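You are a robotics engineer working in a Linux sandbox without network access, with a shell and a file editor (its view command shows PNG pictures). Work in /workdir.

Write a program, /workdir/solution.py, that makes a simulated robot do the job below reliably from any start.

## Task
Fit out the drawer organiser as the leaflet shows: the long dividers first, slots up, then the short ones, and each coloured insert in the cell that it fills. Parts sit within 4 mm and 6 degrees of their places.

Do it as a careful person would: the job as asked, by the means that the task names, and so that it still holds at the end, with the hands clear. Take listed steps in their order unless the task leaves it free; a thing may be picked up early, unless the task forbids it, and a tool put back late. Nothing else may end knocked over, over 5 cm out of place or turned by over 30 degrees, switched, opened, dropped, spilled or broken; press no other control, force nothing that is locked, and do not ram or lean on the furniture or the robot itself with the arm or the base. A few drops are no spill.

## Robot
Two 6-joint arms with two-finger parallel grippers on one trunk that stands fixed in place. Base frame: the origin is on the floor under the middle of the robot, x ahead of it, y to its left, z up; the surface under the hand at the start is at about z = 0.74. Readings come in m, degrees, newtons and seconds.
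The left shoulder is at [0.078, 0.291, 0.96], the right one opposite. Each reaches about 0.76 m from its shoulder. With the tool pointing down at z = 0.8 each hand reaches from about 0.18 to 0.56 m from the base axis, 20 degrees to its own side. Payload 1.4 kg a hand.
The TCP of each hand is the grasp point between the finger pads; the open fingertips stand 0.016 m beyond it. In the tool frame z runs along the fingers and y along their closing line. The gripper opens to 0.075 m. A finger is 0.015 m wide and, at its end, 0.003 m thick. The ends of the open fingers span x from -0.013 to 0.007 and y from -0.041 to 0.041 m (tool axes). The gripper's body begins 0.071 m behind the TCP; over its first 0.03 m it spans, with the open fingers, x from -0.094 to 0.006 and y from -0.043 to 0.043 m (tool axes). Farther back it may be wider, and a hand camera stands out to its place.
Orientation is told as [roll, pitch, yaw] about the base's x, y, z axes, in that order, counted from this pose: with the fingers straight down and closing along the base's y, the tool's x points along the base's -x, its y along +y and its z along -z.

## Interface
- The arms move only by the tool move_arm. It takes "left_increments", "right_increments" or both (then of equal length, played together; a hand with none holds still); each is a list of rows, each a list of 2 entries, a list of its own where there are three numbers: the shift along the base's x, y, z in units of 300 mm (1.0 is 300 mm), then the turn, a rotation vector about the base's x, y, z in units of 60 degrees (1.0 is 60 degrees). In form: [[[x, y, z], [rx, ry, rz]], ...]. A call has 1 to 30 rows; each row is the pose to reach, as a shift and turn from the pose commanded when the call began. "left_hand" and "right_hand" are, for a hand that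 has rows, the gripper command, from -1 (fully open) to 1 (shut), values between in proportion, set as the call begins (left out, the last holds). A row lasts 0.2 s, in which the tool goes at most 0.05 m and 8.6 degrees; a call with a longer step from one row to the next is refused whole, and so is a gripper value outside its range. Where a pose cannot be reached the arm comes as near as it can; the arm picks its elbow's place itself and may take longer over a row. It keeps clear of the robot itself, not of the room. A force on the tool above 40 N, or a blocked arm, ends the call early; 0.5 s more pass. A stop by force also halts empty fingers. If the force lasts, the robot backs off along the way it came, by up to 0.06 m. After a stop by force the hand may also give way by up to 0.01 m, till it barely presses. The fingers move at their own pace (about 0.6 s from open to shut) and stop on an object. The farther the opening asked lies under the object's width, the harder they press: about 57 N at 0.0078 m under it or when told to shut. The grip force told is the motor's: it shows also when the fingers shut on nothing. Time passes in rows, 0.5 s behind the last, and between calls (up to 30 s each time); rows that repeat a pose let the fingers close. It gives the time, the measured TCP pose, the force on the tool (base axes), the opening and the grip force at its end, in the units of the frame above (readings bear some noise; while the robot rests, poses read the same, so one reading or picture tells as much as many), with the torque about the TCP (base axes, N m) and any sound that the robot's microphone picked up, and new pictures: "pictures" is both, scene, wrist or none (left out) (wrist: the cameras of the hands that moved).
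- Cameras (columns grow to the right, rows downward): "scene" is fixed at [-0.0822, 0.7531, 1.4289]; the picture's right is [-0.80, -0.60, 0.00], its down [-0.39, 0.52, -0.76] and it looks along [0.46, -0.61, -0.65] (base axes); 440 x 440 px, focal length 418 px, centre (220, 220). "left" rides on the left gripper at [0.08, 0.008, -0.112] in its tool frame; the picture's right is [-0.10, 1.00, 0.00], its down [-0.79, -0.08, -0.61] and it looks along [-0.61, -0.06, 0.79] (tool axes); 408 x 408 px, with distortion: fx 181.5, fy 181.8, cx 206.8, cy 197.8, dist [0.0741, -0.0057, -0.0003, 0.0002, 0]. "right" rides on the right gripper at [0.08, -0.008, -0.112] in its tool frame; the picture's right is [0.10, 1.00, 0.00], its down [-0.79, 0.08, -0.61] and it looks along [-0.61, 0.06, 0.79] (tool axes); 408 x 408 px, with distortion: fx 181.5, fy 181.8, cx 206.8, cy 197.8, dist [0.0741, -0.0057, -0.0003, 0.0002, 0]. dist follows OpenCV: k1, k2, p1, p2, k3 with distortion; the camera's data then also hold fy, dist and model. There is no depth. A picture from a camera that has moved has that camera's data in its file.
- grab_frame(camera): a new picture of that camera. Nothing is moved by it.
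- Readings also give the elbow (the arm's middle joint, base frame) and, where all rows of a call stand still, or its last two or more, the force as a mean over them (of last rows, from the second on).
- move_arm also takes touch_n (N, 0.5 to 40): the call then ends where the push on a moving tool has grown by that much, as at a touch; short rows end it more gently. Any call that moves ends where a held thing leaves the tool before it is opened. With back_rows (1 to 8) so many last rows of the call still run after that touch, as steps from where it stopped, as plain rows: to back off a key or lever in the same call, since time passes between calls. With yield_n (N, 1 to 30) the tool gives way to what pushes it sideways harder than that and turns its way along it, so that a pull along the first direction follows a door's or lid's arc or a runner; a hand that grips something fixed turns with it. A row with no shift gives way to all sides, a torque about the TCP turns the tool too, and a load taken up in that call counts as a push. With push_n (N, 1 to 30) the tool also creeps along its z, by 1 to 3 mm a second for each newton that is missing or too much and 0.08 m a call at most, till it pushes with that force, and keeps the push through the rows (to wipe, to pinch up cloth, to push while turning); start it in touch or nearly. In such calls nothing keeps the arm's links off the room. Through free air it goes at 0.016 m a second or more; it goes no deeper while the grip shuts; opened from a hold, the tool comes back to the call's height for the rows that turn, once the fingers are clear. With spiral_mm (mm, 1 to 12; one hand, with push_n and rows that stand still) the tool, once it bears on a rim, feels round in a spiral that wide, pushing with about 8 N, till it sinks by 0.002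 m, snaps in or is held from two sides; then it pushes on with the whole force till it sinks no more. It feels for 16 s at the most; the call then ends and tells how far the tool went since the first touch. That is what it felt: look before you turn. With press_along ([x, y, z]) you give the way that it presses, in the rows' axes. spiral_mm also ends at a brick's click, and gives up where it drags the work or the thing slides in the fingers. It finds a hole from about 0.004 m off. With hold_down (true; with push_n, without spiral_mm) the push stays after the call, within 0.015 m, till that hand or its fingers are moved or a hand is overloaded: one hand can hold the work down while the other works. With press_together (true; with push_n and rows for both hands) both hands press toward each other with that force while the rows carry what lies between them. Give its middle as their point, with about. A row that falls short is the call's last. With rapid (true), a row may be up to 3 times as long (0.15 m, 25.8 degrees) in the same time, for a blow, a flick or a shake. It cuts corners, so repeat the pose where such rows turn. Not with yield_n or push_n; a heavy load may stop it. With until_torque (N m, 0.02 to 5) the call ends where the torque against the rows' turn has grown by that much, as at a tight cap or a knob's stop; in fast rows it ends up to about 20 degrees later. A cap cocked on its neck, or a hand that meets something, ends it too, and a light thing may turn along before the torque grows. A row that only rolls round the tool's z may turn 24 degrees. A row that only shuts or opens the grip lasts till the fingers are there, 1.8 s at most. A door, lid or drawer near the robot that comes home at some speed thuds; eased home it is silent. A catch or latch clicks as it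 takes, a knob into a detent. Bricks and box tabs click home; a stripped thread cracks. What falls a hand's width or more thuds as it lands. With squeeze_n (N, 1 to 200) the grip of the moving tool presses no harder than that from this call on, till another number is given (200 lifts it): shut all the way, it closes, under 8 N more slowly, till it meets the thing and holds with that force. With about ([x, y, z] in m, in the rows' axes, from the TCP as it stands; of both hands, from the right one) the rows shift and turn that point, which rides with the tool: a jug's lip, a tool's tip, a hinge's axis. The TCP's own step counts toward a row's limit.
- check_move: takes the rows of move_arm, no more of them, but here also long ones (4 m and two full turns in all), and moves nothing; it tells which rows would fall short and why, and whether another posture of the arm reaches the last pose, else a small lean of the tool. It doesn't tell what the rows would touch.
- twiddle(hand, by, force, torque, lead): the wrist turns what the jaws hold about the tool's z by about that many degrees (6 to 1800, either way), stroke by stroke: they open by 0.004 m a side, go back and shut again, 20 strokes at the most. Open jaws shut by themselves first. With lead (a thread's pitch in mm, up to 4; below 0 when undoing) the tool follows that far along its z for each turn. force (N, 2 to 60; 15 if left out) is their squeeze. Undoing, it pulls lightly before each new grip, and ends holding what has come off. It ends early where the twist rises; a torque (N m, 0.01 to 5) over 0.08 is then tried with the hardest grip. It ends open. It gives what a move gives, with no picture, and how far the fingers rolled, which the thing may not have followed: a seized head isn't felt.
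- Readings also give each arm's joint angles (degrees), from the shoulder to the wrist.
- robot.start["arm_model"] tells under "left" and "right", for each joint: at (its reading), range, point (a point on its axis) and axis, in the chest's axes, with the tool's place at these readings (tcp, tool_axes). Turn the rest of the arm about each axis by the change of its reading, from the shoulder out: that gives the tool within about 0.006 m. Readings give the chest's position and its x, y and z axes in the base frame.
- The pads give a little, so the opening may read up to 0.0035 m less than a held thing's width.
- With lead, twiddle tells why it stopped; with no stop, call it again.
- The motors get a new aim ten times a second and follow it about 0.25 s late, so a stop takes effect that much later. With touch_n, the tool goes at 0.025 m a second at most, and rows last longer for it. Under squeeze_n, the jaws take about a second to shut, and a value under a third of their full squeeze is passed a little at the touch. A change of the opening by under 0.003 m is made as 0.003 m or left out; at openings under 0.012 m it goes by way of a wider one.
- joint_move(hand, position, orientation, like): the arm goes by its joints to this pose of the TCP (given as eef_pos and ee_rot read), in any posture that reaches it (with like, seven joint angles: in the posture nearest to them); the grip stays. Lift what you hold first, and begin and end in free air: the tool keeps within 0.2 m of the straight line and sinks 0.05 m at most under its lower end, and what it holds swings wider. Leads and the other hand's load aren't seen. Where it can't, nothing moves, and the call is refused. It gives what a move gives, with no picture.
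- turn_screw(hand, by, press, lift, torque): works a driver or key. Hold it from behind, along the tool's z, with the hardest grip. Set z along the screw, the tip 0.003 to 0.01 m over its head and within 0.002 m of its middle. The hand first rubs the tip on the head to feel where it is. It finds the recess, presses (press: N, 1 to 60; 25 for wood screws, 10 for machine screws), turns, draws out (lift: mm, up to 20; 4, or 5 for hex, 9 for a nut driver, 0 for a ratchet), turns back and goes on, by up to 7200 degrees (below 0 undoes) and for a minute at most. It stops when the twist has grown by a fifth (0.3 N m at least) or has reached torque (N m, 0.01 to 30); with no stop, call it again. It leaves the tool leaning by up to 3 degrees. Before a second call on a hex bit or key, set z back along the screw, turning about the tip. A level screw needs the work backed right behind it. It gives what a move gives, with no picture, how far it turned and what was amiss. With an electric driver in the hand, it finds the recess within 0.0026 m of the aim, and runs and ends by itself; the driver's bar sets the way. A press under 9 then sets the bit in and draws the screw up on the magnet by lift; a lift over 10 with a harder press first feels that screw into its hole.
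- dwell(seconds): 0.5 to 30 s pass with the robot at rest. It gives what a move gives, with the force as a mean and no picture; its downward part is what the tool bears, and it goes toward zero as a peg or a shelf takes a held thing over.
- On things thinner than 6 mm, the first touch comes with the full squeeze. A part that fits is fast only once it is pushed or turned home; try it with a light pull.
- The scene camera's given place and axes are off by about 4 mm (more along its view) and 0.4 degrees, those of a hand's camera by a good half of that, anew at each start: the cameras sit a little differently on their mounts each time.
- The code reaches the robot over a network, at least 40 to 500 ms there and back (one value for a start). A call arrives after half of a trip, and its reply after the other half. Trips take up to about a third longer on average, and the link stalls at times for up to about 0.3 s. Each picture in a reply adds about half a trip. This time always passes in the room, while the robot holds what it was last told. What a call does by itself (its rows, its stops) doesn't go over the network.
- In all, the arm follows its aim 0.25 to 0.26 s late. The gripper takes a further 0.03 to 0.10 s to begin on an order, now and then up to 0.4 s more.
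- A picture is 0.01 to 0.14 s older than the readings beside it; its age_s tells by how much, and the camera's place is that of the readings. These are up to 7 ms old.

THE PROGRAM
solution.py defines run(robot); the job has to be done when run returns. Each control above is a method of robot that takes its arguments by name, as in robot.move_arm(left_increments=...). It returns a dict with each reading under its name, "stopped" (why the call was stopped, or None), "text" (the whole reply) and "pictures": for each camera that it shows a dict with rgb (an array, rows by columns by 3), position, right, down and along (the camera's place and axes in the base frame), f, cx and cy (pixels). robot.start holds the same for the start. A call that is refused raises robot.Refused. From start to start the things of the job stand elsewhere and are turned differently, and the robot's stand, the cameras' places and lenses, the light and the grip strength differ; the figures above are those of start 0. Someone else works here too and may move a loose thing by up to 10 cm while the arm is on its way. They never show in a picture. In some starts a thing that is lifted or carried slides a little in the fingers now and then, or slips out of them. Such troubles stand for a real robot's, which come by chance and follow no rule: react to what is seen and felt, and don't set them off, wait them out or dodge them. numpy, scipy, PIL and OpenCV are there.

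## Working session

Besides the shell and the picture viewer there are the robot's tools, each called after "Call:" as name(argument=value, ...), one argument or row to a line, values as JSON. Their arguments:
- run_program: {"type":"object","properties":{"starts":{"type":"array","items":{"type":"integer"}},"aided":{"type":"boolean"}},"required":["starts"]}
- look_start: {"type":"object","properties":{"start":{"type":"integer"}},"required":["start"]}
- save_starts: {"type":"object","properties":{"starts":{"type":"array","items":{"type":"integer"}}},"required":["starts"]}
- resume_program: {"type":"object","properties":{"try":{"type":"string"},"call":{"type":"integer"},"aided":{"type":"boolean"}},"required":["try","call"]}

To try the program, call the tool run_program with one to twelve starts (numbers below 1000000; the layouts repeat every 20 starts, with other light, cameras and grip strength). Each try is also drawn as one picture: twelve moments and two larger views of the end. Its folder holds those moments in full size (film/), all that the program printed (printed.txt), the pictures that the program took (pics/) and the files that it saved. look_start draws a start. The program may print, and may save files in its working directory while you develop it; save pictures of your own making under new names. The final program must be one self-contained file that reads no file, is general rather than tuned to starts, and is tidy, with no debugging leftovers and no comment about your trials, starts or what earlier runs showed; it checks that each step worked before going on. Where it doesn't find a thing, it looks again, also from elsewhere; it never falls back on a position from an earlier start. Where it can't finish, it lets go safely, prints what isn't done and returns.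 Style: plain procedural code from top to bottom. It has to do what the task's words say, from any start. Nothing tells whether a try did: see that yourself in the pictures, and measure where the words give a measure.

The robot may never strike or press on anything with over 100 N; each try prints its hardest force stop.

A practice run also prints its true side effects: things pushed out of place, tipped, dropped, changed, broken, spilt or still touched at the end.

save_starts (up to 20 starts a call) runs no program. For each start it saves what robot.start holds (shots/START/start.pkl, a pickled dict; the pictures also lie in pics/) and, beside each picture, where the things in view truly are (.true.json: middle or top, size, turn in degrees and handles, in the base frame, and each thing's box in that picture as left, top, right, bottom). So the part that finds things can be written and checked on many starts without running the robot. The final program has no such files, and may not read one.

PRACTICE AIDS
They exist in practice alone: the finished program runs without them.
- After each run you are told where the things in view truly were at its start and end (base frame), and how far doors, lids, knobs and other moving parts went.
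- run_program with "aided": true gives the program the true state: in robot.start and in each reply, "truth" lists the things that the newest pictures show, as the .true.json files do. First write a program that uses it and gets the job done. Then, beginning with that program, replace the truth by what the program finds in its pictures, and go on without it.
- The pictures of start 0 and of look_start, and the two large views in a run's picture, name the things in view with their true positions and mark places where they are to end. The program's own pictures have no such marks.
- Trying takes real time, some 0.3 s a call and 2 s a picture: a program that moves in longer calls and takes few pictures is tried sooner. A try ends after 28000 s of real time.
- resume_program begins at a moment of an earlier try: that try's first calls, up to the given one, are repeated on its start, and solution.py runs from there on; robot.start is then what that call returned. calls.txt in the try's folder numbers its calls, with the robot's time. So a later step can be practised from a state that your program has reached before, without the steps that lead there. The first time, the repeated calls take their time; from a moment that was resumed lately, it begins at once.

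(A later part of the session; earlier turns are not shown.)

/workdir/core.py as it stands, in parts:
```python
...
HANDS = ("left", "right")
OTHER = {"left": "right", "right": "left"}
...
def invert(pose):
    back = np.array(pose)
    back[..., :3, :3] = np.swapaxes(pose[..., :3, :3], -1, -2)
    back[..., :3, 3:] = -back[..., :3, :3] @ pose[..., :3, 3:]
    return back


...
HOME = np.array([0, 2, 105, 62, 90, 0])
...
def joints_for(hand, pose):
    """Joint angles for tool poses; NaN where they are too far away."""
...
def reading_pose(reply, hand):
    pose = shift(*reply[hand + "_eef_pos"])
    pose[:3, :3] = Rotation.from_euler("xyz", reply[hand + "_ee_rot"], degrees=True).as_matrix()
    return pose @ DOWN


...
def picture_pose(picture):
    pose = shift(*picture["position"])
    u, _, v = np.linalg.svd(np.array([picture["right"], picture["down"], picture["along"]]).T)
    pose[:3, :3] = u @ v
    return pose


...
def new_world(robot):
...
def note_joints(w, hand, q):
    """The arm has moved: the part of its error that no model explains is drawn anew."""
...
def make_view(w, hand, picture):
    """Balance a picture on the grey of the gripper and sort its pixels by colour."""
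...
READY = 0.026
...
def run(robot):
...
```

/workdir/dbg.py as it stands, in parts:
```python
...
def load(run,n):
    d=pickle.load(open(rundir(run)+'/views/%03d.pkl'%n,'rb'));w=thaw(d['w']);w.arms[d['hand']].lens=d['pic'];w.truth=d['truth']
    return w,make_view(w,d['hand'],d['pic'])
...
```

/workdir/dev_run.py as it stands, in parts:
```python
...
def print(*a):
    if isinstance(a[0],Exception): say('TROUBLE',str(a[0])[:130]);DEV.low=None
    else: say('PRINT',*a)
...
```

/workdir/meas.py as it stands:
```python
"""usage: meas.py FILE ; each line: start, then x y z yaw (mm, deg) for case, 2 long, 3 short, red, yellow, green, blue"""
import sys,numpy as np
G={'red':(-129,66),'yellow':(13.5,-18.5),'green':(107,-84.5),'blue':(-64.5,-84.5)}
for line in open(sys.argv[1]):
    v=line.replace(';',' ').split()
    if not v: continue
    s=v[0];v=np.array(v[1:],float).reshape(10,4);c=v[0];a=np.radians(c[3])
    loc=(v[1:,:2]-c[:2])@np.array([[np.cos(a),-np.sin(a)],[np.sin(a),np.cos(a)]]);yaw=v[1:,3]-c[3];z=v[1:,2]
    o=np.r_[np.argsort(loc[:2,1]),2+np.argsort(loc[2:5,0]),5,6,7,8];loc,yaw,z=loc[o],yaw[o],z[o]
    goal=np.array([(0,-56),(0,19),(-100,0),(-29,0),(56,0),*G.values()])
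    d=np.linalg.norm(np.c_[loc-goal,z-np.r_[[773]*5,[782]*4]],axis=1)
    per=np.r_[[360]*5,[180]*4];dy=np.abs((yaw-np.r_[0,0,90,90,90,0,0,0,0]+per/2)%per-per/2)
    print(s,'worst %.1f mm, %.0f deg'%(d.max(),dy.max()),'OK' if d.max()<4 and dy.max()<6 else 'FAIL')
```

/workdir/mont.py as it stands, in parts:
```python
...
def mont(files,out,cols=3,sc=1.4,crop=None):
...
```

Call:
run_program(
  starts=[160,161,162,163,164,165,166,167,168,169],
)

```text
start 160: the program ran to its end; ended at 1275 s after 661 calls; force stops 0; side effects: none; picture: runs/038_start160/film.png
truly, at the start (base frame, m): bamboo case middle [0.383, 0.053, 0.769], turned -89.0 degrees; long divider middle [0.437, 0.495, 0.774], turned -9.0 degrees; long divider middle [0.429, 0.447, 0.774], turned 171.0 degrees; short divider middle [0.421, 0.4, 0.774], turned -9.0 degrees; short divider middle [0.413, 0.353, 0.774], turned -9.0 degrees; short divider middle [0.406, 0.305, 0.774], turned 171.0 degrees; red insert middle [0.388, -0.226, 0.783], turned -133.0 degrees; yellow insert middle [0.538, -0.366, 0.783], turned 140.0 degrees; green insert middle [0.381, -0.341, 0.783], turned 123.0 degrees; blue insert middle [0.565, -0.217, 0.78], turned 82.0 degrees; divider board middle [0.421, 0.4, 0.752], turned -99.0 degrees; bin board middle [0.424, -0.25, 0.744], turned -92.0 degrees
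truly, at the end (base frame, m): bamboo case middle [0.383, 0.053, 0.769], turned -89.0 degrees; long divider middle [0.402, 0.053, 0.773], turned -89.0 degrees; long divider middle [0.327, 0.052, 0.773], turned -89.0 degrees; short divider middle [0.384, -0.004, 0.773], turned 1.0 degrees; short divider middle [0.382, 0.081, 0.773], turned 1.0 degrees; short divider middle [0.382, 0.152, 0.773], turned 1.0 degrees; red insert middle [0.446, 0.183, 0.782], turned -90.0 degrees; yellow insert middle [0.365, 0.038, 0.782], turned -89.0 degrees; green insert middle [0.302, -0.057, 0.782], turned -89.0 degrees; blue insert middle [0.298, 0.116, 0.782], turned 91.0 degrees; divider board middle [0.42, 0.41, 0.752], turned -98.0 degrees; bin board middle [0.424, -0.25, 0.744], turned -92.0 degrees
the left arm was stopped: stopped in row 6 (left hand): the held thing left the tool; the commanded pose is now the measured one
the left hand missed the short part
the right hand missed the blue part

start 161: the program ran to its end; ended at 620 s after 419 calls; force stops 0; side effects: none; picture: runs/038_start161/film.png
truly, at the start (base frame, m): bamboo case middle [0.466, -0.138, 0.769], turned -94.0 degrees; long divider middle [0.428, 0.293, 0.774], turned -5.0 degrees; long divider middle [0.423, 0.245, 0.774], turned 175.0 degrees; short divider middle [0.419, 0.198, 0.774], turned -5.0 degrees; short divider middle [0.415, 0.15, 0.774], turned -5.0 degrees; short divider middle [0.411, 0.102, 0.774], turned 175.0 degrees; red insert middle [0.376, -0.394, 0.783], turned 109.0 degrees; yellow insert middle [0.553, -0.573, 0.783], turned 104.0 degrees; green insert middle [0.417, -0.522, 0.783], turned -68.0 degrees; blue insert middle [0.488, -0.384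, 0.783], turned -75.0 degrees; bin board middle [0.444, -0.481, 0.744], turned -81.0 degrees; divider board middle [0.419, 0.198, 0.752], turned -95.0 degrees
truly, at the end (base frame, m): bamboo case middle [0.466, -0.138, 0.769], turned -94.0 degrees; long divider middle [0.41, -0.134, 0.773], turned -94.0 degrees; long divider middle [0.484, -0.14, 0.773], turned -94.0 degrees; short divider middle [0.473, -0.039, 0.773], turned -4.0 degrees; short divider middle [0.468, -0.109, 0.773], turned -4.0 degrees; short divider middle [0.461, -0.194, 0.773], turned -4.0 degrees; red insert middle [0.542, -0.014, 0.782], turned 87.0 degrees; yellow insert middle [0.445, -0.149, 0.782], turned 86.0 degrees; green insert middle [0.374, -0.237, 0.782], turned 85.0 degrees; blue insert middle [0.386, -0.068, 0.782], turned 86.0 degrees; divider board middle [0.419, 0.197, 0.752], turned -95.0 degrees; bin board middle [0.444, -0.481, 0.744], turned -81.0 degrees; leaflet middle [0.721, -0.145, 0.873], turned -93.0 degrees

start 162: the program ran to its end; ended at 961 s after 511 calls; force stops 0; side effects: none; picture: runs/038_start162/film.png
truly, at the start (base frame, m): bamboo case middle [0.572, -0.169, 0.769], turned 0.0 degrees; long divider middle [0.536, 0.314, 0.774], turned 3.0 degrees; long divider middle [0.539, 0.267, 0.774], turned -177.0 degrees; short divider middle [0.541, 0.219, 0.774], turned 3.0 degrees; short divider middle [0.544, 0.171, 0.774], turned 3.0 degrees; short divider middle [0.546, 0.123, 0.774], turned -177.0 degrees; red insert middle [0.545, -0.407, 0.783], turned 73.0 degrees; yellow insert middle [0.687, -0.519, 0.783], turned 128.0 degrees; green insert middle [0.451, -0.551, 0.783], turned -21.0 degrees; blue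 insert middle [0.675, -0.422, 0.783], turned 12.0 degrees; divider board middle [0.541, 0.219, 0.752], turned -87.0 degrees; bin board middle [0.575, -0.498, 0.744], turned -94.0 degrees
truly, at the end (base frame, m): bamboo case middle [0.572, -0.165, 0.769], turned 0.0 degrees; long divider middle [0.572, -0.147, 0.773], turned 0.0 degrees; long divider middle [0.571, -0.222, 0.773], turned 0.0 degrees; short divider middle [0.627, -0.166, 0.773], turned 90.0 degrees; short divider middle [0.471, -0.165, 0.773], turned 90.0 degrees; short divider middle [0.543, -0.165, 0.773], turned 90.0 degrees; red insert middle [0.444, -0.099, 0.782], turned 180.0 degrees; yellow insert middle [0.584, -0.183, 0.782], turned 180.0 degrees; green insert middle [0.679, -0.25, 0.782], turned -1.0 degrees; blue insert middle [0.505, -0.249, 0.782], turned 0.0 degrees; divider board middle [0.541, 0.219, 0.752], turned -87.0 degrees; bin board middle [0.575, -0.498, 0.744], turned -94.0 degrees

start 163: the program ran to its end; ended at 882 s after 481 calls; force stops 0; side effects: none; picture: runs/038_start163/film.png
truly, at the start (base frame, m): bamboo case middle [0.414, -0.024, 0.769], turned -92.0 degrees; long divider middle [0.399, 0.408, 0.774], turned 7.0 degrees; long divider middle [0.405, 0.361, 0.774], turned -173.0 degrees; short divider middle [0.41, 0.313, 0.774], turned 7.0 degrees; short divider middle [0.416, 0.265, 0.774], turned 7.0 degrees; short divider middle [0.421, 0.218, 0.774], turned -173.0 degrees; red insert middle [0.407, -0.355, 0.783], turned -172.0 degrees; yellow insert middle [0.538, -0.363, 0.783], turned 46.0 degrees; green insert middle [0.288, -0.454, 0.778], turned -56.0 degrees; blue insert middle [0.512, -0.259, 0.783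], turned -17.0 degrees; divider board middle [0.41, 0.313, 0.752], turned -83.0 degrees; bin board middle [0.444, -0.374, 0.744], turned -80.0 degrees; leaflet middle [0.715, -0.03, 0.873], turned -86.0 degrees
truly, at the end (base frame, m): bamboo case middle [0.414, -0.024, 0.769], turned -92.0 degrees; long divider middle [0.433, -0.024, 0.773], turned -92.0 degrees; long divider middle [0.358, -0.022, 0.773], turned -92.0 degrees; short divider middle [0.417, 0.076, 0.773], turned -2.0 degrees; short divider middle [0.415, 0.005, 0.773], turned -2.0 degrees; short divider middle [0.413, -0.08, 0.773], turned -2.0 degrees; red insert middle [0.485, 0.102, 0.782], turned -92.0 degrees; yellow insert middle [0.396, -0.036, 0.782], turned 88.0 degrees; green insert middle [0.326, -0.129, 0.782], turned 89.0 degrees; blue insert middle [0.332, 0.043, 0.782], turned 87.0 degrees; divider board middle [0.411, 0.304, 0.752], turned -83.0 degrees; bin board middle [0.444, -0.374, 0.744], turned -80.0 degrees
the short part is not where it should be
the left hand missed the short part

start 164: the program ran to its end; ended at 884 s after 493 calls; force stops 0; side effects: none; picture: runs/038_start164/film.png
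truly, at the start (base frame, m): bamboo case middle [0.402, 0.073, 0.769], turned -5.0 degrees; long divider middle [0.402, 0.493, 0.774], turned 0.0 degrees; long divider middle [0.402, 0.445, 0.774], turned -180.0 degrees; short divider middle [0.402, 0.397, 0.774], turned 0.0 degrees; short divider middle [0.402, 0.349, 0.774], turned 0.0 degrees; short divider middle [0.402, 0.301, 0.774], turned -180.0 degrees; red insert middle [0.42, -0.36, 0.783], turned 1.0 degrees; yellow insert middle [0.506, -0.316, 0.783], turned 111.0 degrees; green insert middle [0.342, -0.372, 0.783], turned 104.0 degrees; blue insert middle [0.472, -0.157, 0.783], turned 159.0 degrees; bin board middle [0.402, -0.267, 0.744], turned -83.0 degrees; divider board middle [0.402, 0.397, 0.752], turned -90.0 degrees
truly, at the end (base frame, m): bamboo case middle [0.402, 0.072, 0.769], turned -5.0 degrees; long divider middle [0.403, 0.091, 0.773], turned -5.0 degrees; long divider middle [0.397, 0.016, 0.773], turned -5.0 degrees; short divider middle [0.457, 0.067, 0.773], turned 85.0 degrees; short divider middle [0.373, 0.074, 0.773], turned 85.0 degrees; short divider middle [0.302, 0.08, 0.773], turned 85.0 degrees; red insert middle [0.28, 0.147, 0.782], turned 175.0 degrees; yellow insert middle [0.415, 0.053, 0.782], turned 175.0 degrees; green insert middle [0.501, -0.022, 0.782], turned 175.0 degrees; blue insert middle [0.329, -0.006, 0.782], turned 175.0 degrees; bin board middle [0.402, -0.267, 0.744], turned -83.0 degrees; divider board middle [0.402, 0.396, 0.752], turned -90.0 degrees
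the blue part is not where it should be

start 165: the program ran to its end; ended at 872 s after 580 calls; force stops 0; side effects: none; picture: runs/038_start165/film.png
truly, at the start (base frame, m): bamboo case middle [0.428, -0.035, 0.769], turned 85.0 degrees; long divider middle [0.412, 0.406, 0.774], turned 7.0 degrees; long divider middle [0.417, 0.358, 0.774], turned -173.0 degrees; short divider middle [0.423, 0.31, 0.774], turned 7.0 degrees; short divider middle [0.428, 0.263, 0.774], turned 7.0 degrees; short divider middle [0.434, 0.215, 0.774], turned -173.0 degrees; red insert middle [0.475, -0.287, 0.783], turned 143.0 degrees; yellow insert middle [0.557, -0.427, 0.782], turned 135.0 degrees; green insert middle [0.29, -0.399, 0.782], turned 13.0 degrees; blue insert middle [0.453, -0.485, 0.781], turned 78.0 degrees; bin board middle [0.425, -0.354, 0.744], turned -93.0 degrees; divider board middle [0.423, 0.31, 0.752], turned -83.0 degrees
truly, at the end (base frame, m): bamboo case middle [0.426, -0.039, 0.769], turned 85.0 degrees; long divider middle [0.482, -0.045, 0.773], turned 85.0 degrees; long divider middle [0.407, -0.037, 0.773], turned 85.0 degrees; short divider middle [0.416, -0.139, 0.773], turned 175.0 degrees; short divider middle [0.423, -0.068, 0.773], turned 175.0 degrees; short divider middle [0.432, 0.016, 0.773], turned 175.0 degrees; red insert middle [0.347, -0.162, 0.782], turned 84.0 degrees; yellow insert middle [0.446, -0.027, 0.782], turned -95.0 degrees; green insert middle [0.52, 0.06, 0.782], turned 84.0 degrees; blue insert middle [0.504, -0.111, 0.782], turned 85.0 degrees; divider board middle [0.423, 0.311, 0.752], turned -83.0 degrees; bin board middle [0.425, -0.354, 0.744], turned -93.0 degrees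; leaflet middle [0.725, -0.101, 0.873], turned -98.0 degrees

start 166: the program ran to its end; ended at 851 s after 543 calls; force stops 0; side effects: none; picture: runs/038_start166/film.png
truly, at the start (base frame, m): bamboo case middle [0.52, 0.042, 0.769], turned -174.0 degrees; long divider middle [0.512, 0.431, 0.774], turned 5.0 degrees; long divider middle [0.516, 0.383, 0.774], turned -175.0 degrees; short divider middle [0.521, 0.335, 0.774], turned 5.0 degrees; short divider middle [0.525, 0.288, 0.774], turned 5.0 degrees; short divider middle [0.53, 0.24, 0.774], turned -175.0 degrees; red insert middle [0.484, -0.229, 0.783], turned -94.0 degrees; yellow insert middle [0.62, -0.363, 0.783], turned -24.0 degrees; green insert middle [0.485, -0.373, 0.783], turned -98.0 degrees; blue insert middle [0.584, -0.219, 0.783], turned 125.0 degrees; bin board middle [0.557, -0.294, 0.744], turned -76.0 degrees; divider board middle [0.521, 0.335, 0.752], turned -85.0 degrees
truly, at the end (base frame, m): bamboo case middle [0.518, 0.04, 0.769], turned -174.0 degrees; long divider middle [0.52, 0.021, 0.773], turned -174.0 degrees; long divider middle [0.512, 0.096, 0.773], turned -174.0 degrees; short divider middle [0.547, 0.043, 0.773], turned -84.0 degrees; short divider middle [0.462, 0.034, 0.773], turned -84.0 degrees; short divider middle [0.618, 0.051, 0.773], turned -84.0 degrees; red insert middle [0.653, -0.012, 0.782], turned -173.0 degrees; yellow insert middle [0.502, 0.057, 0.782], turned 6.0 degrees; green insert middle [0.402, 0.114, 0.782], turned 6.0 degrees; blue insert middle [0.572, 0.13, 0.782], turned -175.0 degrees; divider board middle [0.521, 0.336, 0.752], turned -85.0 degrees; bin board middle [0.557, -0.294, 0.744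], turned -76.0 degrees

start 167: the program ran to its end; ended at 870 s after 455 calls; force stops 0; side effects: none; picture: runs/038_start167/film.png
truly, at the start (base frame, m): bamboo case middle [0.461, -0.054, 0.769], turned -172.0 degrees; long divider middle [0.485, 0.386, 0.774], turned -4.0 degrees; long divider middle [0.481, 0.338, 0.774], turned 176.0 degrees; short divider middle [0.478, 0.29, 0.774], turned -4.0 degrees; short divider middle [0.474, 0.242, 0.774], turned -4.0 degrees; short divider middle [0.471, 0.195, 0.774], turned 176.0 degrees; red insert middle [0.454, -0.261, 0.783], turned -166.0 degrees; yellow insert middle [0.57, -0.309, 0.783], turned 25.0 degrees; green insert middle [0.333, -0.36, 0.782], turned 43.0 degrees; blue insert middle [0.428, -0.424, 0.783], turned -152.0 degrees; divider board middle [0.478, 0.29, 0.752], turned -94.0 degrees; bin board middle [0.473, -0.361, 0.744], turned -104.0 degrees
truly, at the end (base frame, m): bamboo case middle [0.461, -0.053, 0.769], turned -172.0 degrees; long divider middle [0.464, -0.073, 0.773], turned -172.0 degrees; long divider middle [0.453, 0.002, 0.773], turned -172.0 degrees; short divider middle [0.49, -0.049, 0.773], turned -82.0 degrees; short divider middle [0.56, -0.039, 0.773], turned -82.0 degrees; short divider middle [0.406, -0.061, 0.773], turned -82.0 degrees; red insert middle [0.598, -0.101, 0.782], turned -173.0 degrees; yellow insert middle [0.444, -0.037, 0.782], turned 8.0 degrees; green insert middle [0.345, 0.015, 0.782], turned 8.0 degrees; blue insert middle [0.512, 0.039, 0.782], turned -172.0 degrees; divider board middle [0.478, 0.29, 0.752], turned -94.0 degrees; bin board middle [0.473, -0.361, 0.744], turned -104.0 degrees

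start 168: the program ran to its end; ended at 924 s after 561 calls; force stops 0; side effects: none; picture: runs/038_start168/film.png
truly, at the start (base frame, m): bamboo case middle [0.524, -0.088, 0.769], turned -94.0 degrees; long divider middle [0.441, 0.322, 0.774], turned 2.0 degrees; long divider middle [0.442, 0.274, 0.774], turned -178.0 degrees; short divider middle [0.444, 0.226, 0.774], turned 2.0 degrees; short divider middle [0.445, 0.178, 0.774], turned 2.0 degrees; short divider middle [0.446, 0.13, 0.774], turned -178.0 degrees; red insert middle [0.393, -0.373, 0.783], turned -85.0 degrees; yellow insert middle [0.498, -0.499, 0.783], turned -180.0 degrees; green insert middle [0.343, -0.483, 0.783], turned -106.0 degrees; blue insert middle [0.476, -0.317, 0.783], turned 5.0 degrees; divider board middle [0.444, 0.226, 0.752], turned -88.0 degrees; bin board middle [0.458, -0.428, 0.744], turned -85.0 degrees
truly, at the end (base frame, m): bamboo case middle [0.52, -0.088, 0.769], turned -94.0 degrees; long divider middle [0.464, -0.085, 0.773], turned -94.0 degrees; long divider middle [0.539, -0.09, 0.773], turned -94.0 degrees; short divider middle [0.526, 0.011, 0.773], turned -4.0 degrees; short divider middle [0.522, -0.059, 0.773], turned -4.0 degrees; short divider middle [0.516, -0.144, 0.773], turned -4.0 degrees; red insert middle [0.593, 0.037, 0.782], turned -93.0 degrees; yellow insert middle [0.499, -0.1, 0.782], turned -94.0 degrees; green insert middle [0.428, -0.19, 0.782], turned 86.0 degrees; blue insert middle [0.44, -0.02, 0.782], turned 86.0 degrees; divider board middle [0.444, 0.226, 0.752], turned -88.0 degrees; bin board middle [0.458, -0.428, 0.744], turned -85.0 degrees
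the red part has moved

start 169: the program ran to its end; ended at 852 s after 441 calls; force stops 0; side effects: none; picture: runs/038_start169/film.png
truly, at the start (base frame, m): bamboo case middle [0.395, 0.009, 0.769], turned 11.0 degrees; long divider middle [0.438, 0.431, 0.774], turned -17.0 degrees; long divider middle [0.424, 0.386, 0.774], turned 163.0 degrees; short divider middle [0.41, 0.34, 0.774], turned -17.0 degrees; short divider middle [0.396, 0.294, 0.774], turned -17.0 degrees; short divider middle [0.382, 0.248, 0.774], turned 163.0 degrees; red insert middle [0.432, -0.238, 0.783], turned -104.0 degrees; yellow insert middle [0.462, -0.379, 0.783], turned 96.0 degrees; green insert middle [0.298, -0.407, 0.781], turned 173.0 degrees; blue insert middle [0.353, -0.326, 0.783], turned 178.0 degrees; divider board middle [0.41, 0.34, 0.752], turned -107.0 degrees; bin board middle [0.444, -0.342, 0.744], turned -97.0 degrees; leaflet middle [0.718, 0.01, 0.873], turned -90.0 degrees
truly, at the end (base frame, m): bamboo case middle [0.395, 0.009, 0.769], turned 11.0 degrees; long divider middle [0.392, 0.028, 0.773], turned 11.0 degrees; long divider middle [0.406, -0.046, 0.773], turned 11.0 degrees; short divider middle [0.367, 0.004, 0.773], turned 101.0 degrees; short divider middle [0.451, 0.02, 0.773], turned 101.0 degrees; short divider middle [0.297, -0.01, 0.773], turned 101.0 degrees; red insert middle [0.257, 0.05, 0.782], turned 11.0 degrees; yellow insert middle [0.413, -0.006, 0.782], turned -169.0 degrees; green insert middle [0.518, -0.053, 0.782], turned 11.0 degrees; blue insert middle [0.349, -0.086, 0.782], turned -168.0 degrees; divider board middle [0.41, 0.34, 0.752], turned -107.0 degrees; bin board middle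 [0.444, -0.342, 0.744], turned -97.0 degrees
the yellow part has moved
```

```bash
cd /workdir && cat > end038.txt <<'EOF'
160 383 53 769 -89; 402 53 773 -89; 327 52 773 -89; 384 -4 773 1; 382 81 773 1; 382 152 773 1; 446 183 782 -90; 365 38 782 -89; 302 -57 782 -89; 298 116 782 91
161 466 -138 769 -94; 410 -134 773 -94; 484 -140 773 -94; 473 -39 773 -4; 468 -109 773 -4; 461 -194 773 -4; 542 -14 782 87; 445 -149 782 86; 374 -237 782 85; 386 -68 782 86
162 572 -165 769 0; 572 -147 773 0; 571 -222 773 0; 627 -166 773 90; 471 -165 773 90; 543 -165 773 90; 444 -99 782 180; 584 -183 782 180; 679 -250 782 -1; 505 -249 782 0
163 414 -24 769 -92; 433 -24 773 -92; 358 -22 773 -92; 417 76 773 -2; 415 5 773 -2; 413 -80 773 -2; 485 102 782 -92; 396 -36 782 88; 326 -129 782 89; 332 43 782 87
164 402 72 769 -5; 403 91 773 -5; 397 16 773 -5; 457 67 773 85; 373 74 773 85; 302 80 773 85; 280 147 782 175; 415 53 782 175; 501 -22 782 175; 329 -6 782 175
165 426 -39 769 85; 482 -45 773 85; 407 -37 773 85; 416 -139 773 175; 423 -68 773 175; 432 16 773 175; 347 -162 782 84; 446 -27 782 -95; 520 60 782 84; 504 -111 782 85
166 518 40 769 -174; 520 21 773 -174; 512 96 773 -174; 547 43 773 -84; 462 34 773 -84; 618 51 773 -84; 653 -12 782 -173; 502 57 782 6; 402 114 782 6; 572 130 782 -175
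167 461 -53 769 -172; 464 -73 773 -172; 453 2 773 -172; 490 -49 773 -82; 560 -39 773 -82; 406 -61 773 -82; 598 -101 782 -173; 444 -37 782 8; 345 15 782 8; 512 39 782 -172
168 520 -88 769 -94; 464 -85 773 -94; 539 -90 773 -94; 526 11 773 -4; 522 -59 773 -4; 516 -144 773 -4; 593 37 782 -93; 499 -100 782 -94; 428 -190 782 86; 440 -20 782 86
169 395 9 769 11; 392 28 773 11; 406 -46 773 11; 367 4 773 101; 451 20 773 101; 297 -10 773 101; 257 50 782 11; 413 -6 782 -169; 518 -53 782 11; 349 -86 782 -168
EOF
python3 meas.py end038.txt; ls runs/038_start163; head -c 600 runs/038_start163/calls.txt; ls runs/038_start163/pics | wc -l; ls runs/038_start163/pics | head -5; cat m2.txt m3.txt | wc -l; grep -h -E 'FAIL|\[' m2.txt m3.txt | cut -c1-400
```

```text
160 worst 2.2 mm, 1 deg OK
161 worst 2.0 mm, 1 deg OK
162 worst 2.5 mm, 1 deg OK
163 worst 1.3 mm, 1 deg OK
164 worst 2.1 mm, 0 deg OK
165 worst 2.0 mm, 1 deg OK
166 worst 1.5 mm, 1 deg OK
167 worst 1.9 mm, 1 deg OK
168 worst 2.2 mm, 1 deg OK
169 worst 1.9 mm, 1 deg OK
calls.txt
film
film.png
pics
printed.txt
solution.py
1 2.2 s move_arm
2 3.8 s move_arm
3 4.8 s joint_move
4 7.0 s move_arm
5 8.6 s move_arm
6 9.6 s joint_move
7 10.8 s move_arm
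8 11.1 s grab_frame
9 17.4 s move_arm
10 17.7 s grab_frame
11 22.4 s move_arm
12 23.6 s move_arm
13 23.9 s grab_frame
14 27.1 s move_arm
15 27.4 s grab_frame
16 30.5 s move_arm
17 30.8 s grab_frame
18 33.5 s move_arm
19 33.8 s grab_frame
20 35.9 s move_arm
21 39.2 s move_arm
22 39.5 s grab_frame
23 42.9 s move_arm
24 43.2 s grab_frame
25 47.1 s move_arm
26 47.4 s grab_frame
27 51.6 s move_arm
28 51.9 s grab_frame
29 55.4 s move_arm
30 55.7 s grab_frame
31 58.7 s move_arm
344
000_left.json
000_left.png
000_right.json
000_right.png
000_scene.json
45
```

View /workdir/runs/038_start160/film.png

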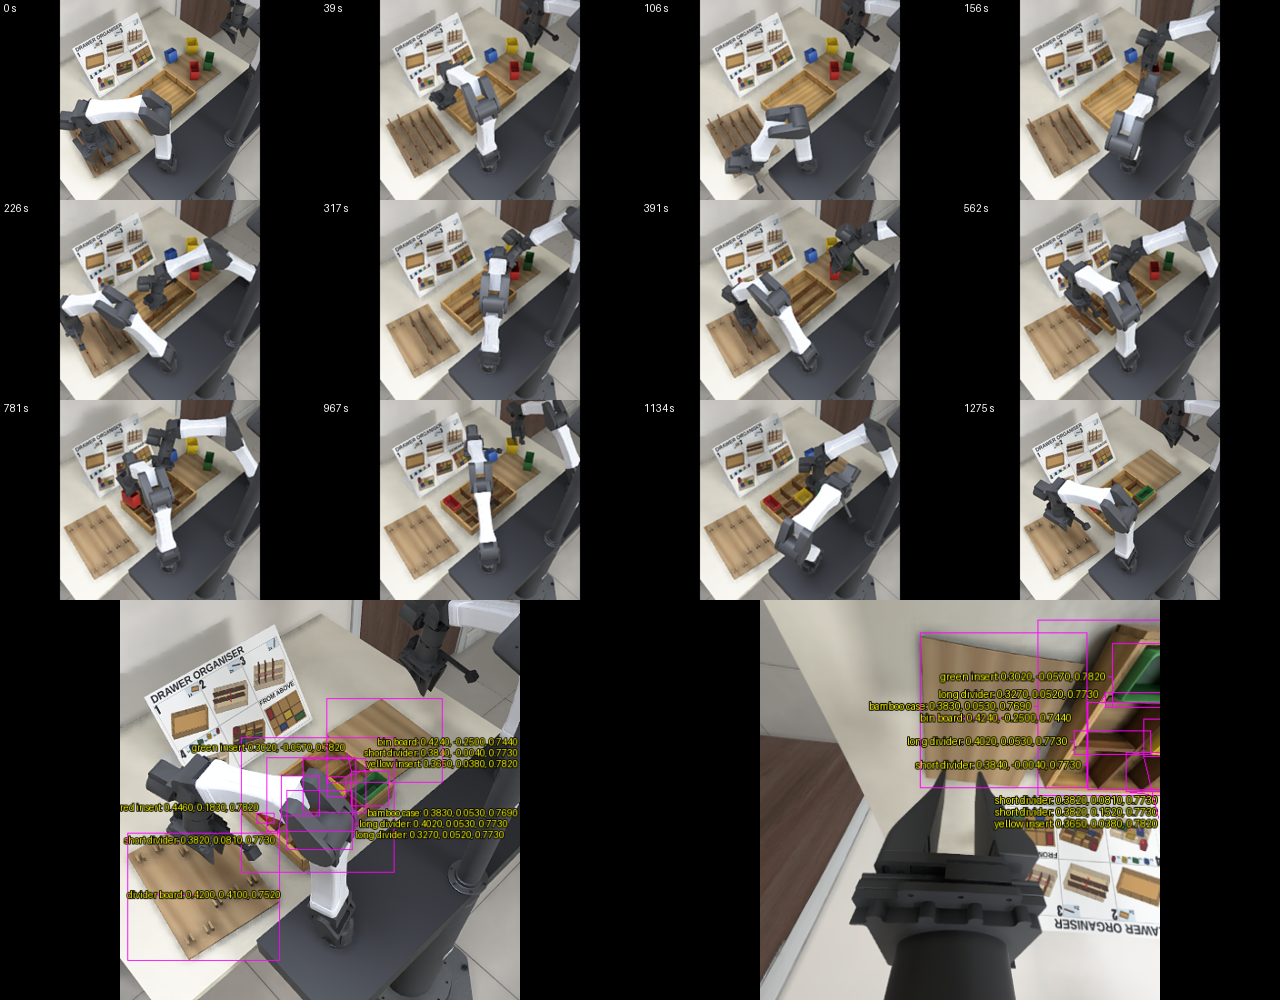

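```bash
cd /workdir && for s in 160 163 164; do echo == $s; grep joint_move runs/038_start$s/calls.txt | tr '\n' ';'; echo; done; cat mont.py; ls runs/038_start163/pics | grep png | sed -n '60,70p' | tr '\n' ' '
```

```text
== 160
3 5.0 s joint_move;6 9.5 s joint_move;255 478.0 s joint_move;258 481.0 s joint_move;291 561.7 s joint_move;294 567.2 s joint_move;441 853.2 s joint_move;444 857.7 s joint_move;658 1269.1 s joint_move;661 1275.2 s joint_move;
== 163
3 4.8 s joint_move;6 9.6 s joint_move;180 332.4 s joint_move;183 339.0 s joint_move;277 514.2 s joint_move;286 524.2 s joint_move;478 875.5 s joint_move;481 881.8 s joint_move;
== 164
3 4.5 s joint_move;6 9.2 s joint_move;397 694.6 s joint_move;400 700.7 s joint_move;490 878.2 s joint_move;493 884.1 s joint_move;
import sys,cv2,numpy as np
def mont(files,out,cols=3,sc=1.4,crop=None):
    ims=[]
    for f in files:
        im=cv2.imread(f) if isinstance(f,str) else f
        if crop: im=im[crop[1]:crop[3],crop[0]:crop[2]]
        im=cv2.resize(im,None,fx=sc,fy=sc,interpolation=cv2.INTER_CUBIC)
        if isinstance(f,str): cv2.putText(im,f.split('/')[-1][:-4],(3,14),0,0.5,(255,0,255),1)
        ims.append(im)
    H=max(i.shape[0] for i in ims);W=max(i.shape[1] for i in ims)
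    ims=[cv2.copyMakeBorder(i,0,H-i.shape[0],0,W-i.shape[1],0) for i in ims]
    while len(ims)%cols: ims.append(np.zeros_like(ims[0]))
    cv2.imwrite(out,np.vstack([np.hstack(ims[i:i+cols]) for i in range(0,len(ims),cols)]))
if __name__=='__main__':
    crop=None;a=sys.argv[1:]
    if a[3].startswith('c='): crop=list(map(int,a[3][2:].split(',')));a.pop(3)
    mont(a[3:],a[0],int(a[1]),float(a[2]),crop)
177_right.png 182_right.png 185_left.png 186_right.png 189_left.png 190_right.png 192_left.png 193_right.png 197_left.png 198_right.png 200_left.png 
```

```bash
cd /workdir && sed -n '155,182p' runs/038_start163/calls.txt | tr '\n' ';'; echo; sed -n '255,280p' runs/038_start163/calls.txt | tr '\n' ';'; echo; ls runs/038_start163/pics | grep png | awk -F_ '($1>=150 && $1<=182)||($1>=255&&$1<=278)' | tr '\n' ' '
```

```text
155 288.6 s grab_frame;156 289.0 s grab_frame;157 291.6 s move_arm;158 293.4 s move_arm;159 293.6 s grab_frame;160 294.1 s grab_frame;161 297.9 s move_arm;162 298.2 s grab_frame;163 298.6 s grab_frame;164 305.2 s move_arm;165 306.4 s move_arm;166 306.7 s grab_frame;167 307.1 s grab_frame;168 311.7 s move_arm;169 312.0 s grab_frame;170 312.4 s grab_frame;171 314.9 s move_arm;172 316.3 s move_arm;173 318.3 s move_arm;174 318.6 s grab_frame;175 324.4 s move_arm;176 326.5 s move_arm;177 326.8 s grab_frame;178 330.2 s move_arm;179 331.4 s move_arm;180 332.4 s joint_move;181 336.6 s move_arm;182 338.0 s move_arm;
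255 475.1 s grab_frame;256 479.3 s move_arm;257 482.0 s move_arm;258 482.3 s grab_frame;259 484.8 s move_arm;260 487.2 s move_arm;261 488.8 s move_arm;262 490.4 s move_arm;263 490.7 s grab_frame;264 493.5 s move_arm;265 495.3 s move_arm;266 496.9 s move_arm;267 497.2 s grab_frame;268 500.1 s move_arm;269 501.9 s move_arm;270 503.5 s move_arm;271 503.7 s grab_frame;272 505.8 s move_arm;273 506.9 s move_arm;274 509.1 s move_arm;275 512.0 s move_arm;276 513.2 s move_arm;277 514.2 s joint_move;278 514.5 s check_move;279 515.7 s move_arm;280 516.0 s check_move;
152_left.png 153_right.png 156_left.png 157_right.png 159_left.png 160_right.png 164_right.png 168_left.png 171_left.png 174_left.png 177_right.png 182_right.png 255_right.png 256_left.png 260_right.png 263_right.png 270_left.png 274_right.png 275_left.png 278_right.png 
```

```bash
cd /workdir && cat > upics.py <<'EOF'
"""upics.py RUN_startN FIRSTCALL LASTCALL [scale] -> v/a.png, the pictures of these calls"""
import sys,glob,mont,cv2
d='runs/'+sys.argv[1];calls=[int(l.split()[0]) for l in open(d+'/calls.txt') if 'grab_frame' in l]
fs=sorted(f for f in glob.glob(d+'/pics/*.png') if '/000_' not in f);assert len(fs)==len(calls),(len(fs),len(calls))
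ims=[]
for c,f in zip(calls,fs):
    if int(sys.argv[2])<=c<=int(sys.argv[3]):
        im=cv2.imread(f)[:300];cv2.putText(im,'%d %s'%(c,f.split('_')[-1][0]),(3,14),0,.5,(255,0,255),1);ims.append(im)
mont.mont(ims,'v/a.png',3,float((sys.argv[4:] or [1])[0]));print(len(ims))
EOF
python3 upics.py 038_start163 159 200 0.9
```

```text
16
```

View /workdir/v/a.png

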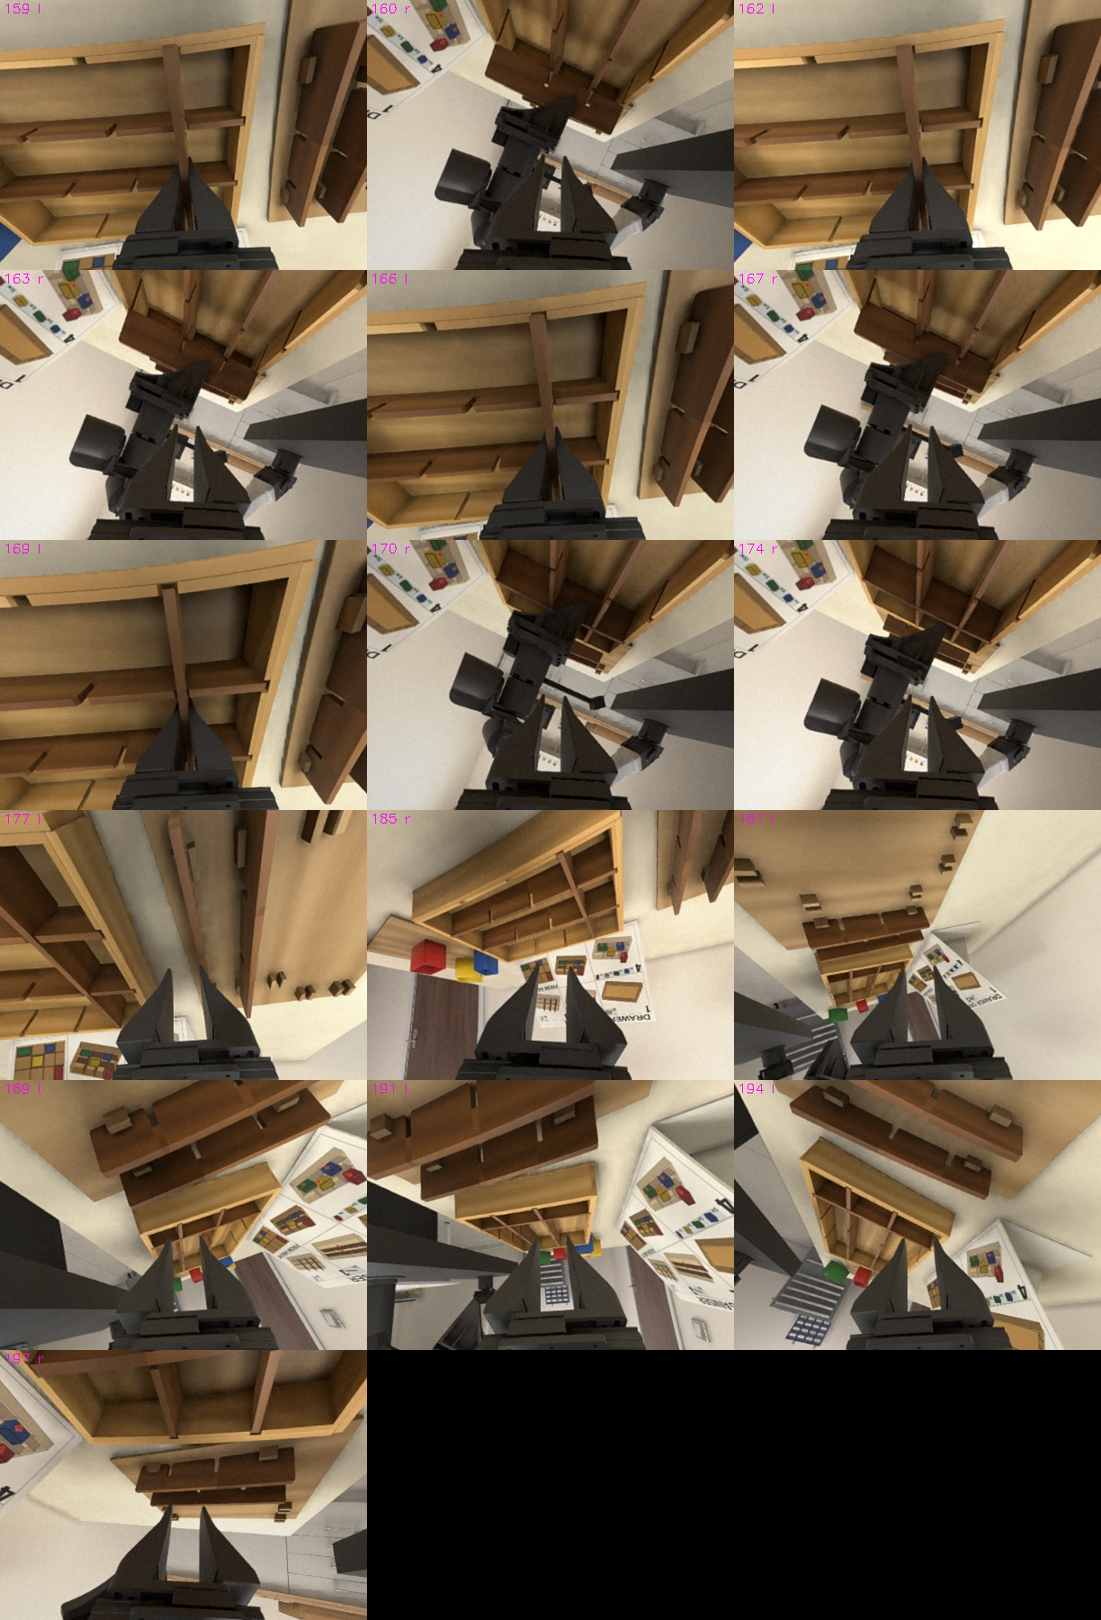

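```bash
cd /workdir && python3 upics.py 038_start163 250 300 0.9; sed -n '236,256p' runs/038_start163/calls.txt | tr '\n' ';'
```

```text
11
236 455.1 s grab_frame;237 455.5 s grab_frame;238 458.1 s move_arm;239 460.1 s move_arm;240 460.4 s grab_frame;241 460.8 s grab_frame;242 461.9 s check_move;243 464.1 s move_arm;244 464.4 s grab_frame;245 464.8 s grab_frame;246 468.1 s move_arm;247 468.3 s grab_frame;248 468.8 s grab_frame;249 469.6 s check_move;250 470.8 s move_arm;251 471.1 s check_move;252 472.5 s move_arm;253 472.8 s check_move;254 474.8 s move_arm;255 475.1 s grab_frame;256 479.3 s move_arm;
```

View /workdir/v/a.png

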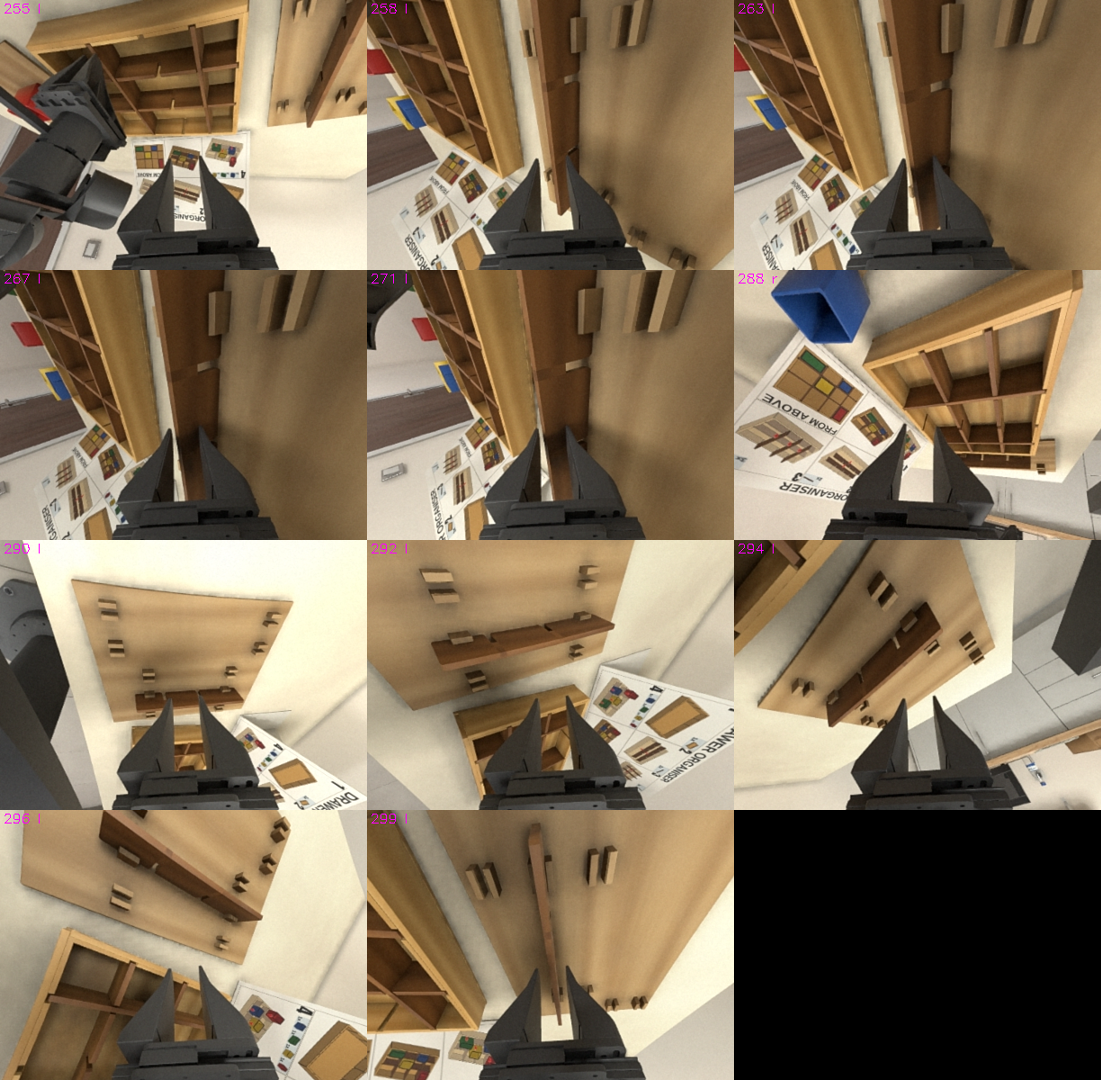

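```bash
cd /workdir && cat > upose.py <<'EOF'
"""upose.py RUN_startN FIRSTCALL LASTCALL: the read tool poses at the pictures"""
import sys,glob,json,pickle
from core import *
np.set_printoptions(precision=2,suppress=True)
S=pickle.load(open('shots/0/start.pkl','rb'));M={h:invert(reading_pose(S,h))@picture_pose(S['pictures'][h]) for h in HANDS}
d='runs/'+sys.argv[1];calls=[int(l.split()[0]) for l in open(d+'/calls.txt') if 'grab_frame' in l]
fs=sorted(f for f in glob.glob(d+'/pics/*.json') if '/000_' not in f)
for c,f in zip(calls,fs):
    if int(sys.argv[2])<=c<=int(sys.argv[3]):
        h=f.split('_')[-1][:-5];T=picture_pose(json.load(open(f)))@invert(M[h])
        print(c,h,(T[:3,3]*1e3).round(),'y',T[:3,1],'z',T[:3,2])
EOF
python3 upose.py 038_start163 177 215;python3 upose.py 038_start163 255 310
```

```text
177 left [401. 199. 824.] y [0.07 1.   0.01] z [ 0.24 -0.01 -0.97]
185 right [279.  69. 954.] y [0.49 0.86 0.14] z [ 0.61 -0.23 -0.75]
187 left [389. 418. 944.] y [0.87 0.38 0.33] z [ 0.49 -0.5  -0.72]
189 left [350. 228. 879.] y [0.95 0.   0.31] z [ 0.26 -0.56 -0.79]
191 left [483. 240. 894.] y [ 0.99 -0.17  0.04] z [-0.08 -0.68 -0.72]
194 left [475. 225. 901.] y [ 0.87  0.39 -0.29] z [-0.08 -0.46 -0.88]
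197 right [417. 139. 883.] y [-0.95  0.3  -0.09] z [ 0.23  0.5  -0.83]
203 left [344. 206. 814.] y [-0.09  1.    0.02] z [ 0.74  0.07 -0.67]
209 left [379. 213. 784.] y [-0.1   0.99  0.02] z [ 0.74  0.09 -0.67]
212 left [379. 214. 861.] y [-0.09  1.    0.03] z [ 0.73  0.08 -0.68]
215 right [462. 159. 947.] y [-0.99 -0.01 -0.11] z [ 0.06  0.76 -0.65]
255 left [301.  99. 991.] y [ 0.22  0.96 -0.17] z [ 0.52 -0.26 -0.81]
258 left [412. 294. 828.] y [-0.05  0.76 -0.64] z [ 0.07 -0.64 -0.76]
263 left [417. 266. 793.] y [-0.05  0.74 -0.67] z [ 0.08 -0.66 -0.74]
267 left [410. 262. 794.] y [-0.05  0.69 -0.73] z [ 0.06 -0.72 -0.69]
271 left [411. 260. 794.] y [-0.04  0.59 -0.8 ] z [ 0.08 -0.8  -0.6 ]
288 right [ 394. -189.  920.] y [-0.82  0.55 -0.16] z [ 0.41  0.36 -0.84]
290 left [336. 363. 931.] y [0.93 0.28 0.25] z [ 0.28 -0.08 -0.96]
292 left [373. 233. 885.] y [0.82 0.2  0.54] z [ 0.56 -0.11 -0.82]
294 left [352. 219. 885.] y [-0.85  0.43  0.3 ] z [-0.03  0.53 -0.85]
296 left [392. 136. 869.] y [0.75 0.4  0.52] z [ 0.3   0.49 -0.82]
299 left [390. 254. 824.] y [-0.07  1.    0.02] z [ 0.23  0.04 -0.97]
303 left [400. 255. 781.] y [-0.08  1.    0.02] z [ 0.23  0.03 -0.97]
306 left [397. 256. 856.] y [-0.08  1.    0.01] z [ 0.22  0.03 -0.98]
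308 right [408. 150. 938.] y [-0.99  0.15 -0.  ] z [ 0.11  0.72 -0.68]
```

```bash
cd /workdir && cat > replay.py <<'EOF'
"""rough replay of the estimation in an unaided run"""
import sys,glob,json,pickle,cv2,core
from core import *
np.set_printoptions(precision=1,suppress=True,linewidth=200)
def load(f):
    p=json.load(open(f));p['rgb']=cv2.imread(f[:-4]+'png')[...,::-1].copy();p.setdefault('f',p.get('fx'));return p
def setup(run):
    d='runs/'+run;S=pickle.load(open('shots/%d/start.pkl'%int(run.split('start')[1]),'rb'))
    w=new_world(SimpleNamespace(start=S))
    calls=[int(l.split()[0]) for l in open(d+'/calls.txt') if 'grab_frame' in l]
    fs=sorted(f for f in glob.glob(d+'/pics/*.json') if '/000_' not in f)
    return w,list(zip(calls,fs))
def view_of(w,f):
    h=f.split('_')[-1][:-5];p=load(f);arm=w.arms[h];q=joints_for(h,picture_pose(p)@invert(arm.mount))
    arm.aim=q;arm.opening=READY;note_joints(w,h,q);w.arms[OTHER[h]].q=HOME*1.
    return make_view(w,h,p)
EOF
python3 upose.py 038_start163 60 177 | grep left | awk '{print $1,$3,$4,$5}' | tr '\n' ';'; cat runs/038_start163/pics/177_right.json; ls shots | tr '\n' ' '
```

```text
74 [329. -13. 935.];78 [329. -13. 935.];82 [329. -13. 935.];87 [328. -13. 935.];91 [328. -13. 935.];94 [328. -13. 935.];97 [328. -13. 935.];100 [328. -13. 935.];104 [328. -13. 935.];107 [372. 408. 826.];110 [383. 407. 782.];113 [381. 407. 856.];122 [434. -12. 845.];126 [436. -11. 835.];129 [436. -11. 826.];132 [435. -13. 784.];140 [379. 310. 825.];143 [381. 310. 783.];146 [379. 310. 858.];155 [387. 76. 847.];159 [385. 75. 838.];162 [385. 74. 830.];166 [389. 77. 819.];169 [387. 76. 783.];177 [401. 199. 824.];{"position": [0.4156, 0.0627, 0.9748], "right": [-0.9541, -0.0263, -0.2983], "down": [-0.2988, 0.154, 0.9419], "along": [0.0211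, 0.9877, -0.1548], "f": 181.5, "cx": 206.8, "cy": 197.8, "fy": 181.8, "dist": [0.0741, -0.0057, -0.0003, 0.0002, 0], "model": "radial", "age_s": 0.092}0 1 10 11 12 13 14 15 16 17 18 19 2 3 4 5 6 7 8 9 
```

Call:
save_starts(
  starts=[160,163,164],
)

```text
shots/160: start.pkl, pics/000_scene.true.json, pics/000_right.true.json, pics/000_left.true.json
shots/163: start.pkl, pics/000_scene.true.json, pics/000_right.true.json, pics/000_left.true.json
shots/164: start.pkl, pics/000_scene.true.json, pics/000_right.true.json, pics/000_left.true.json
```

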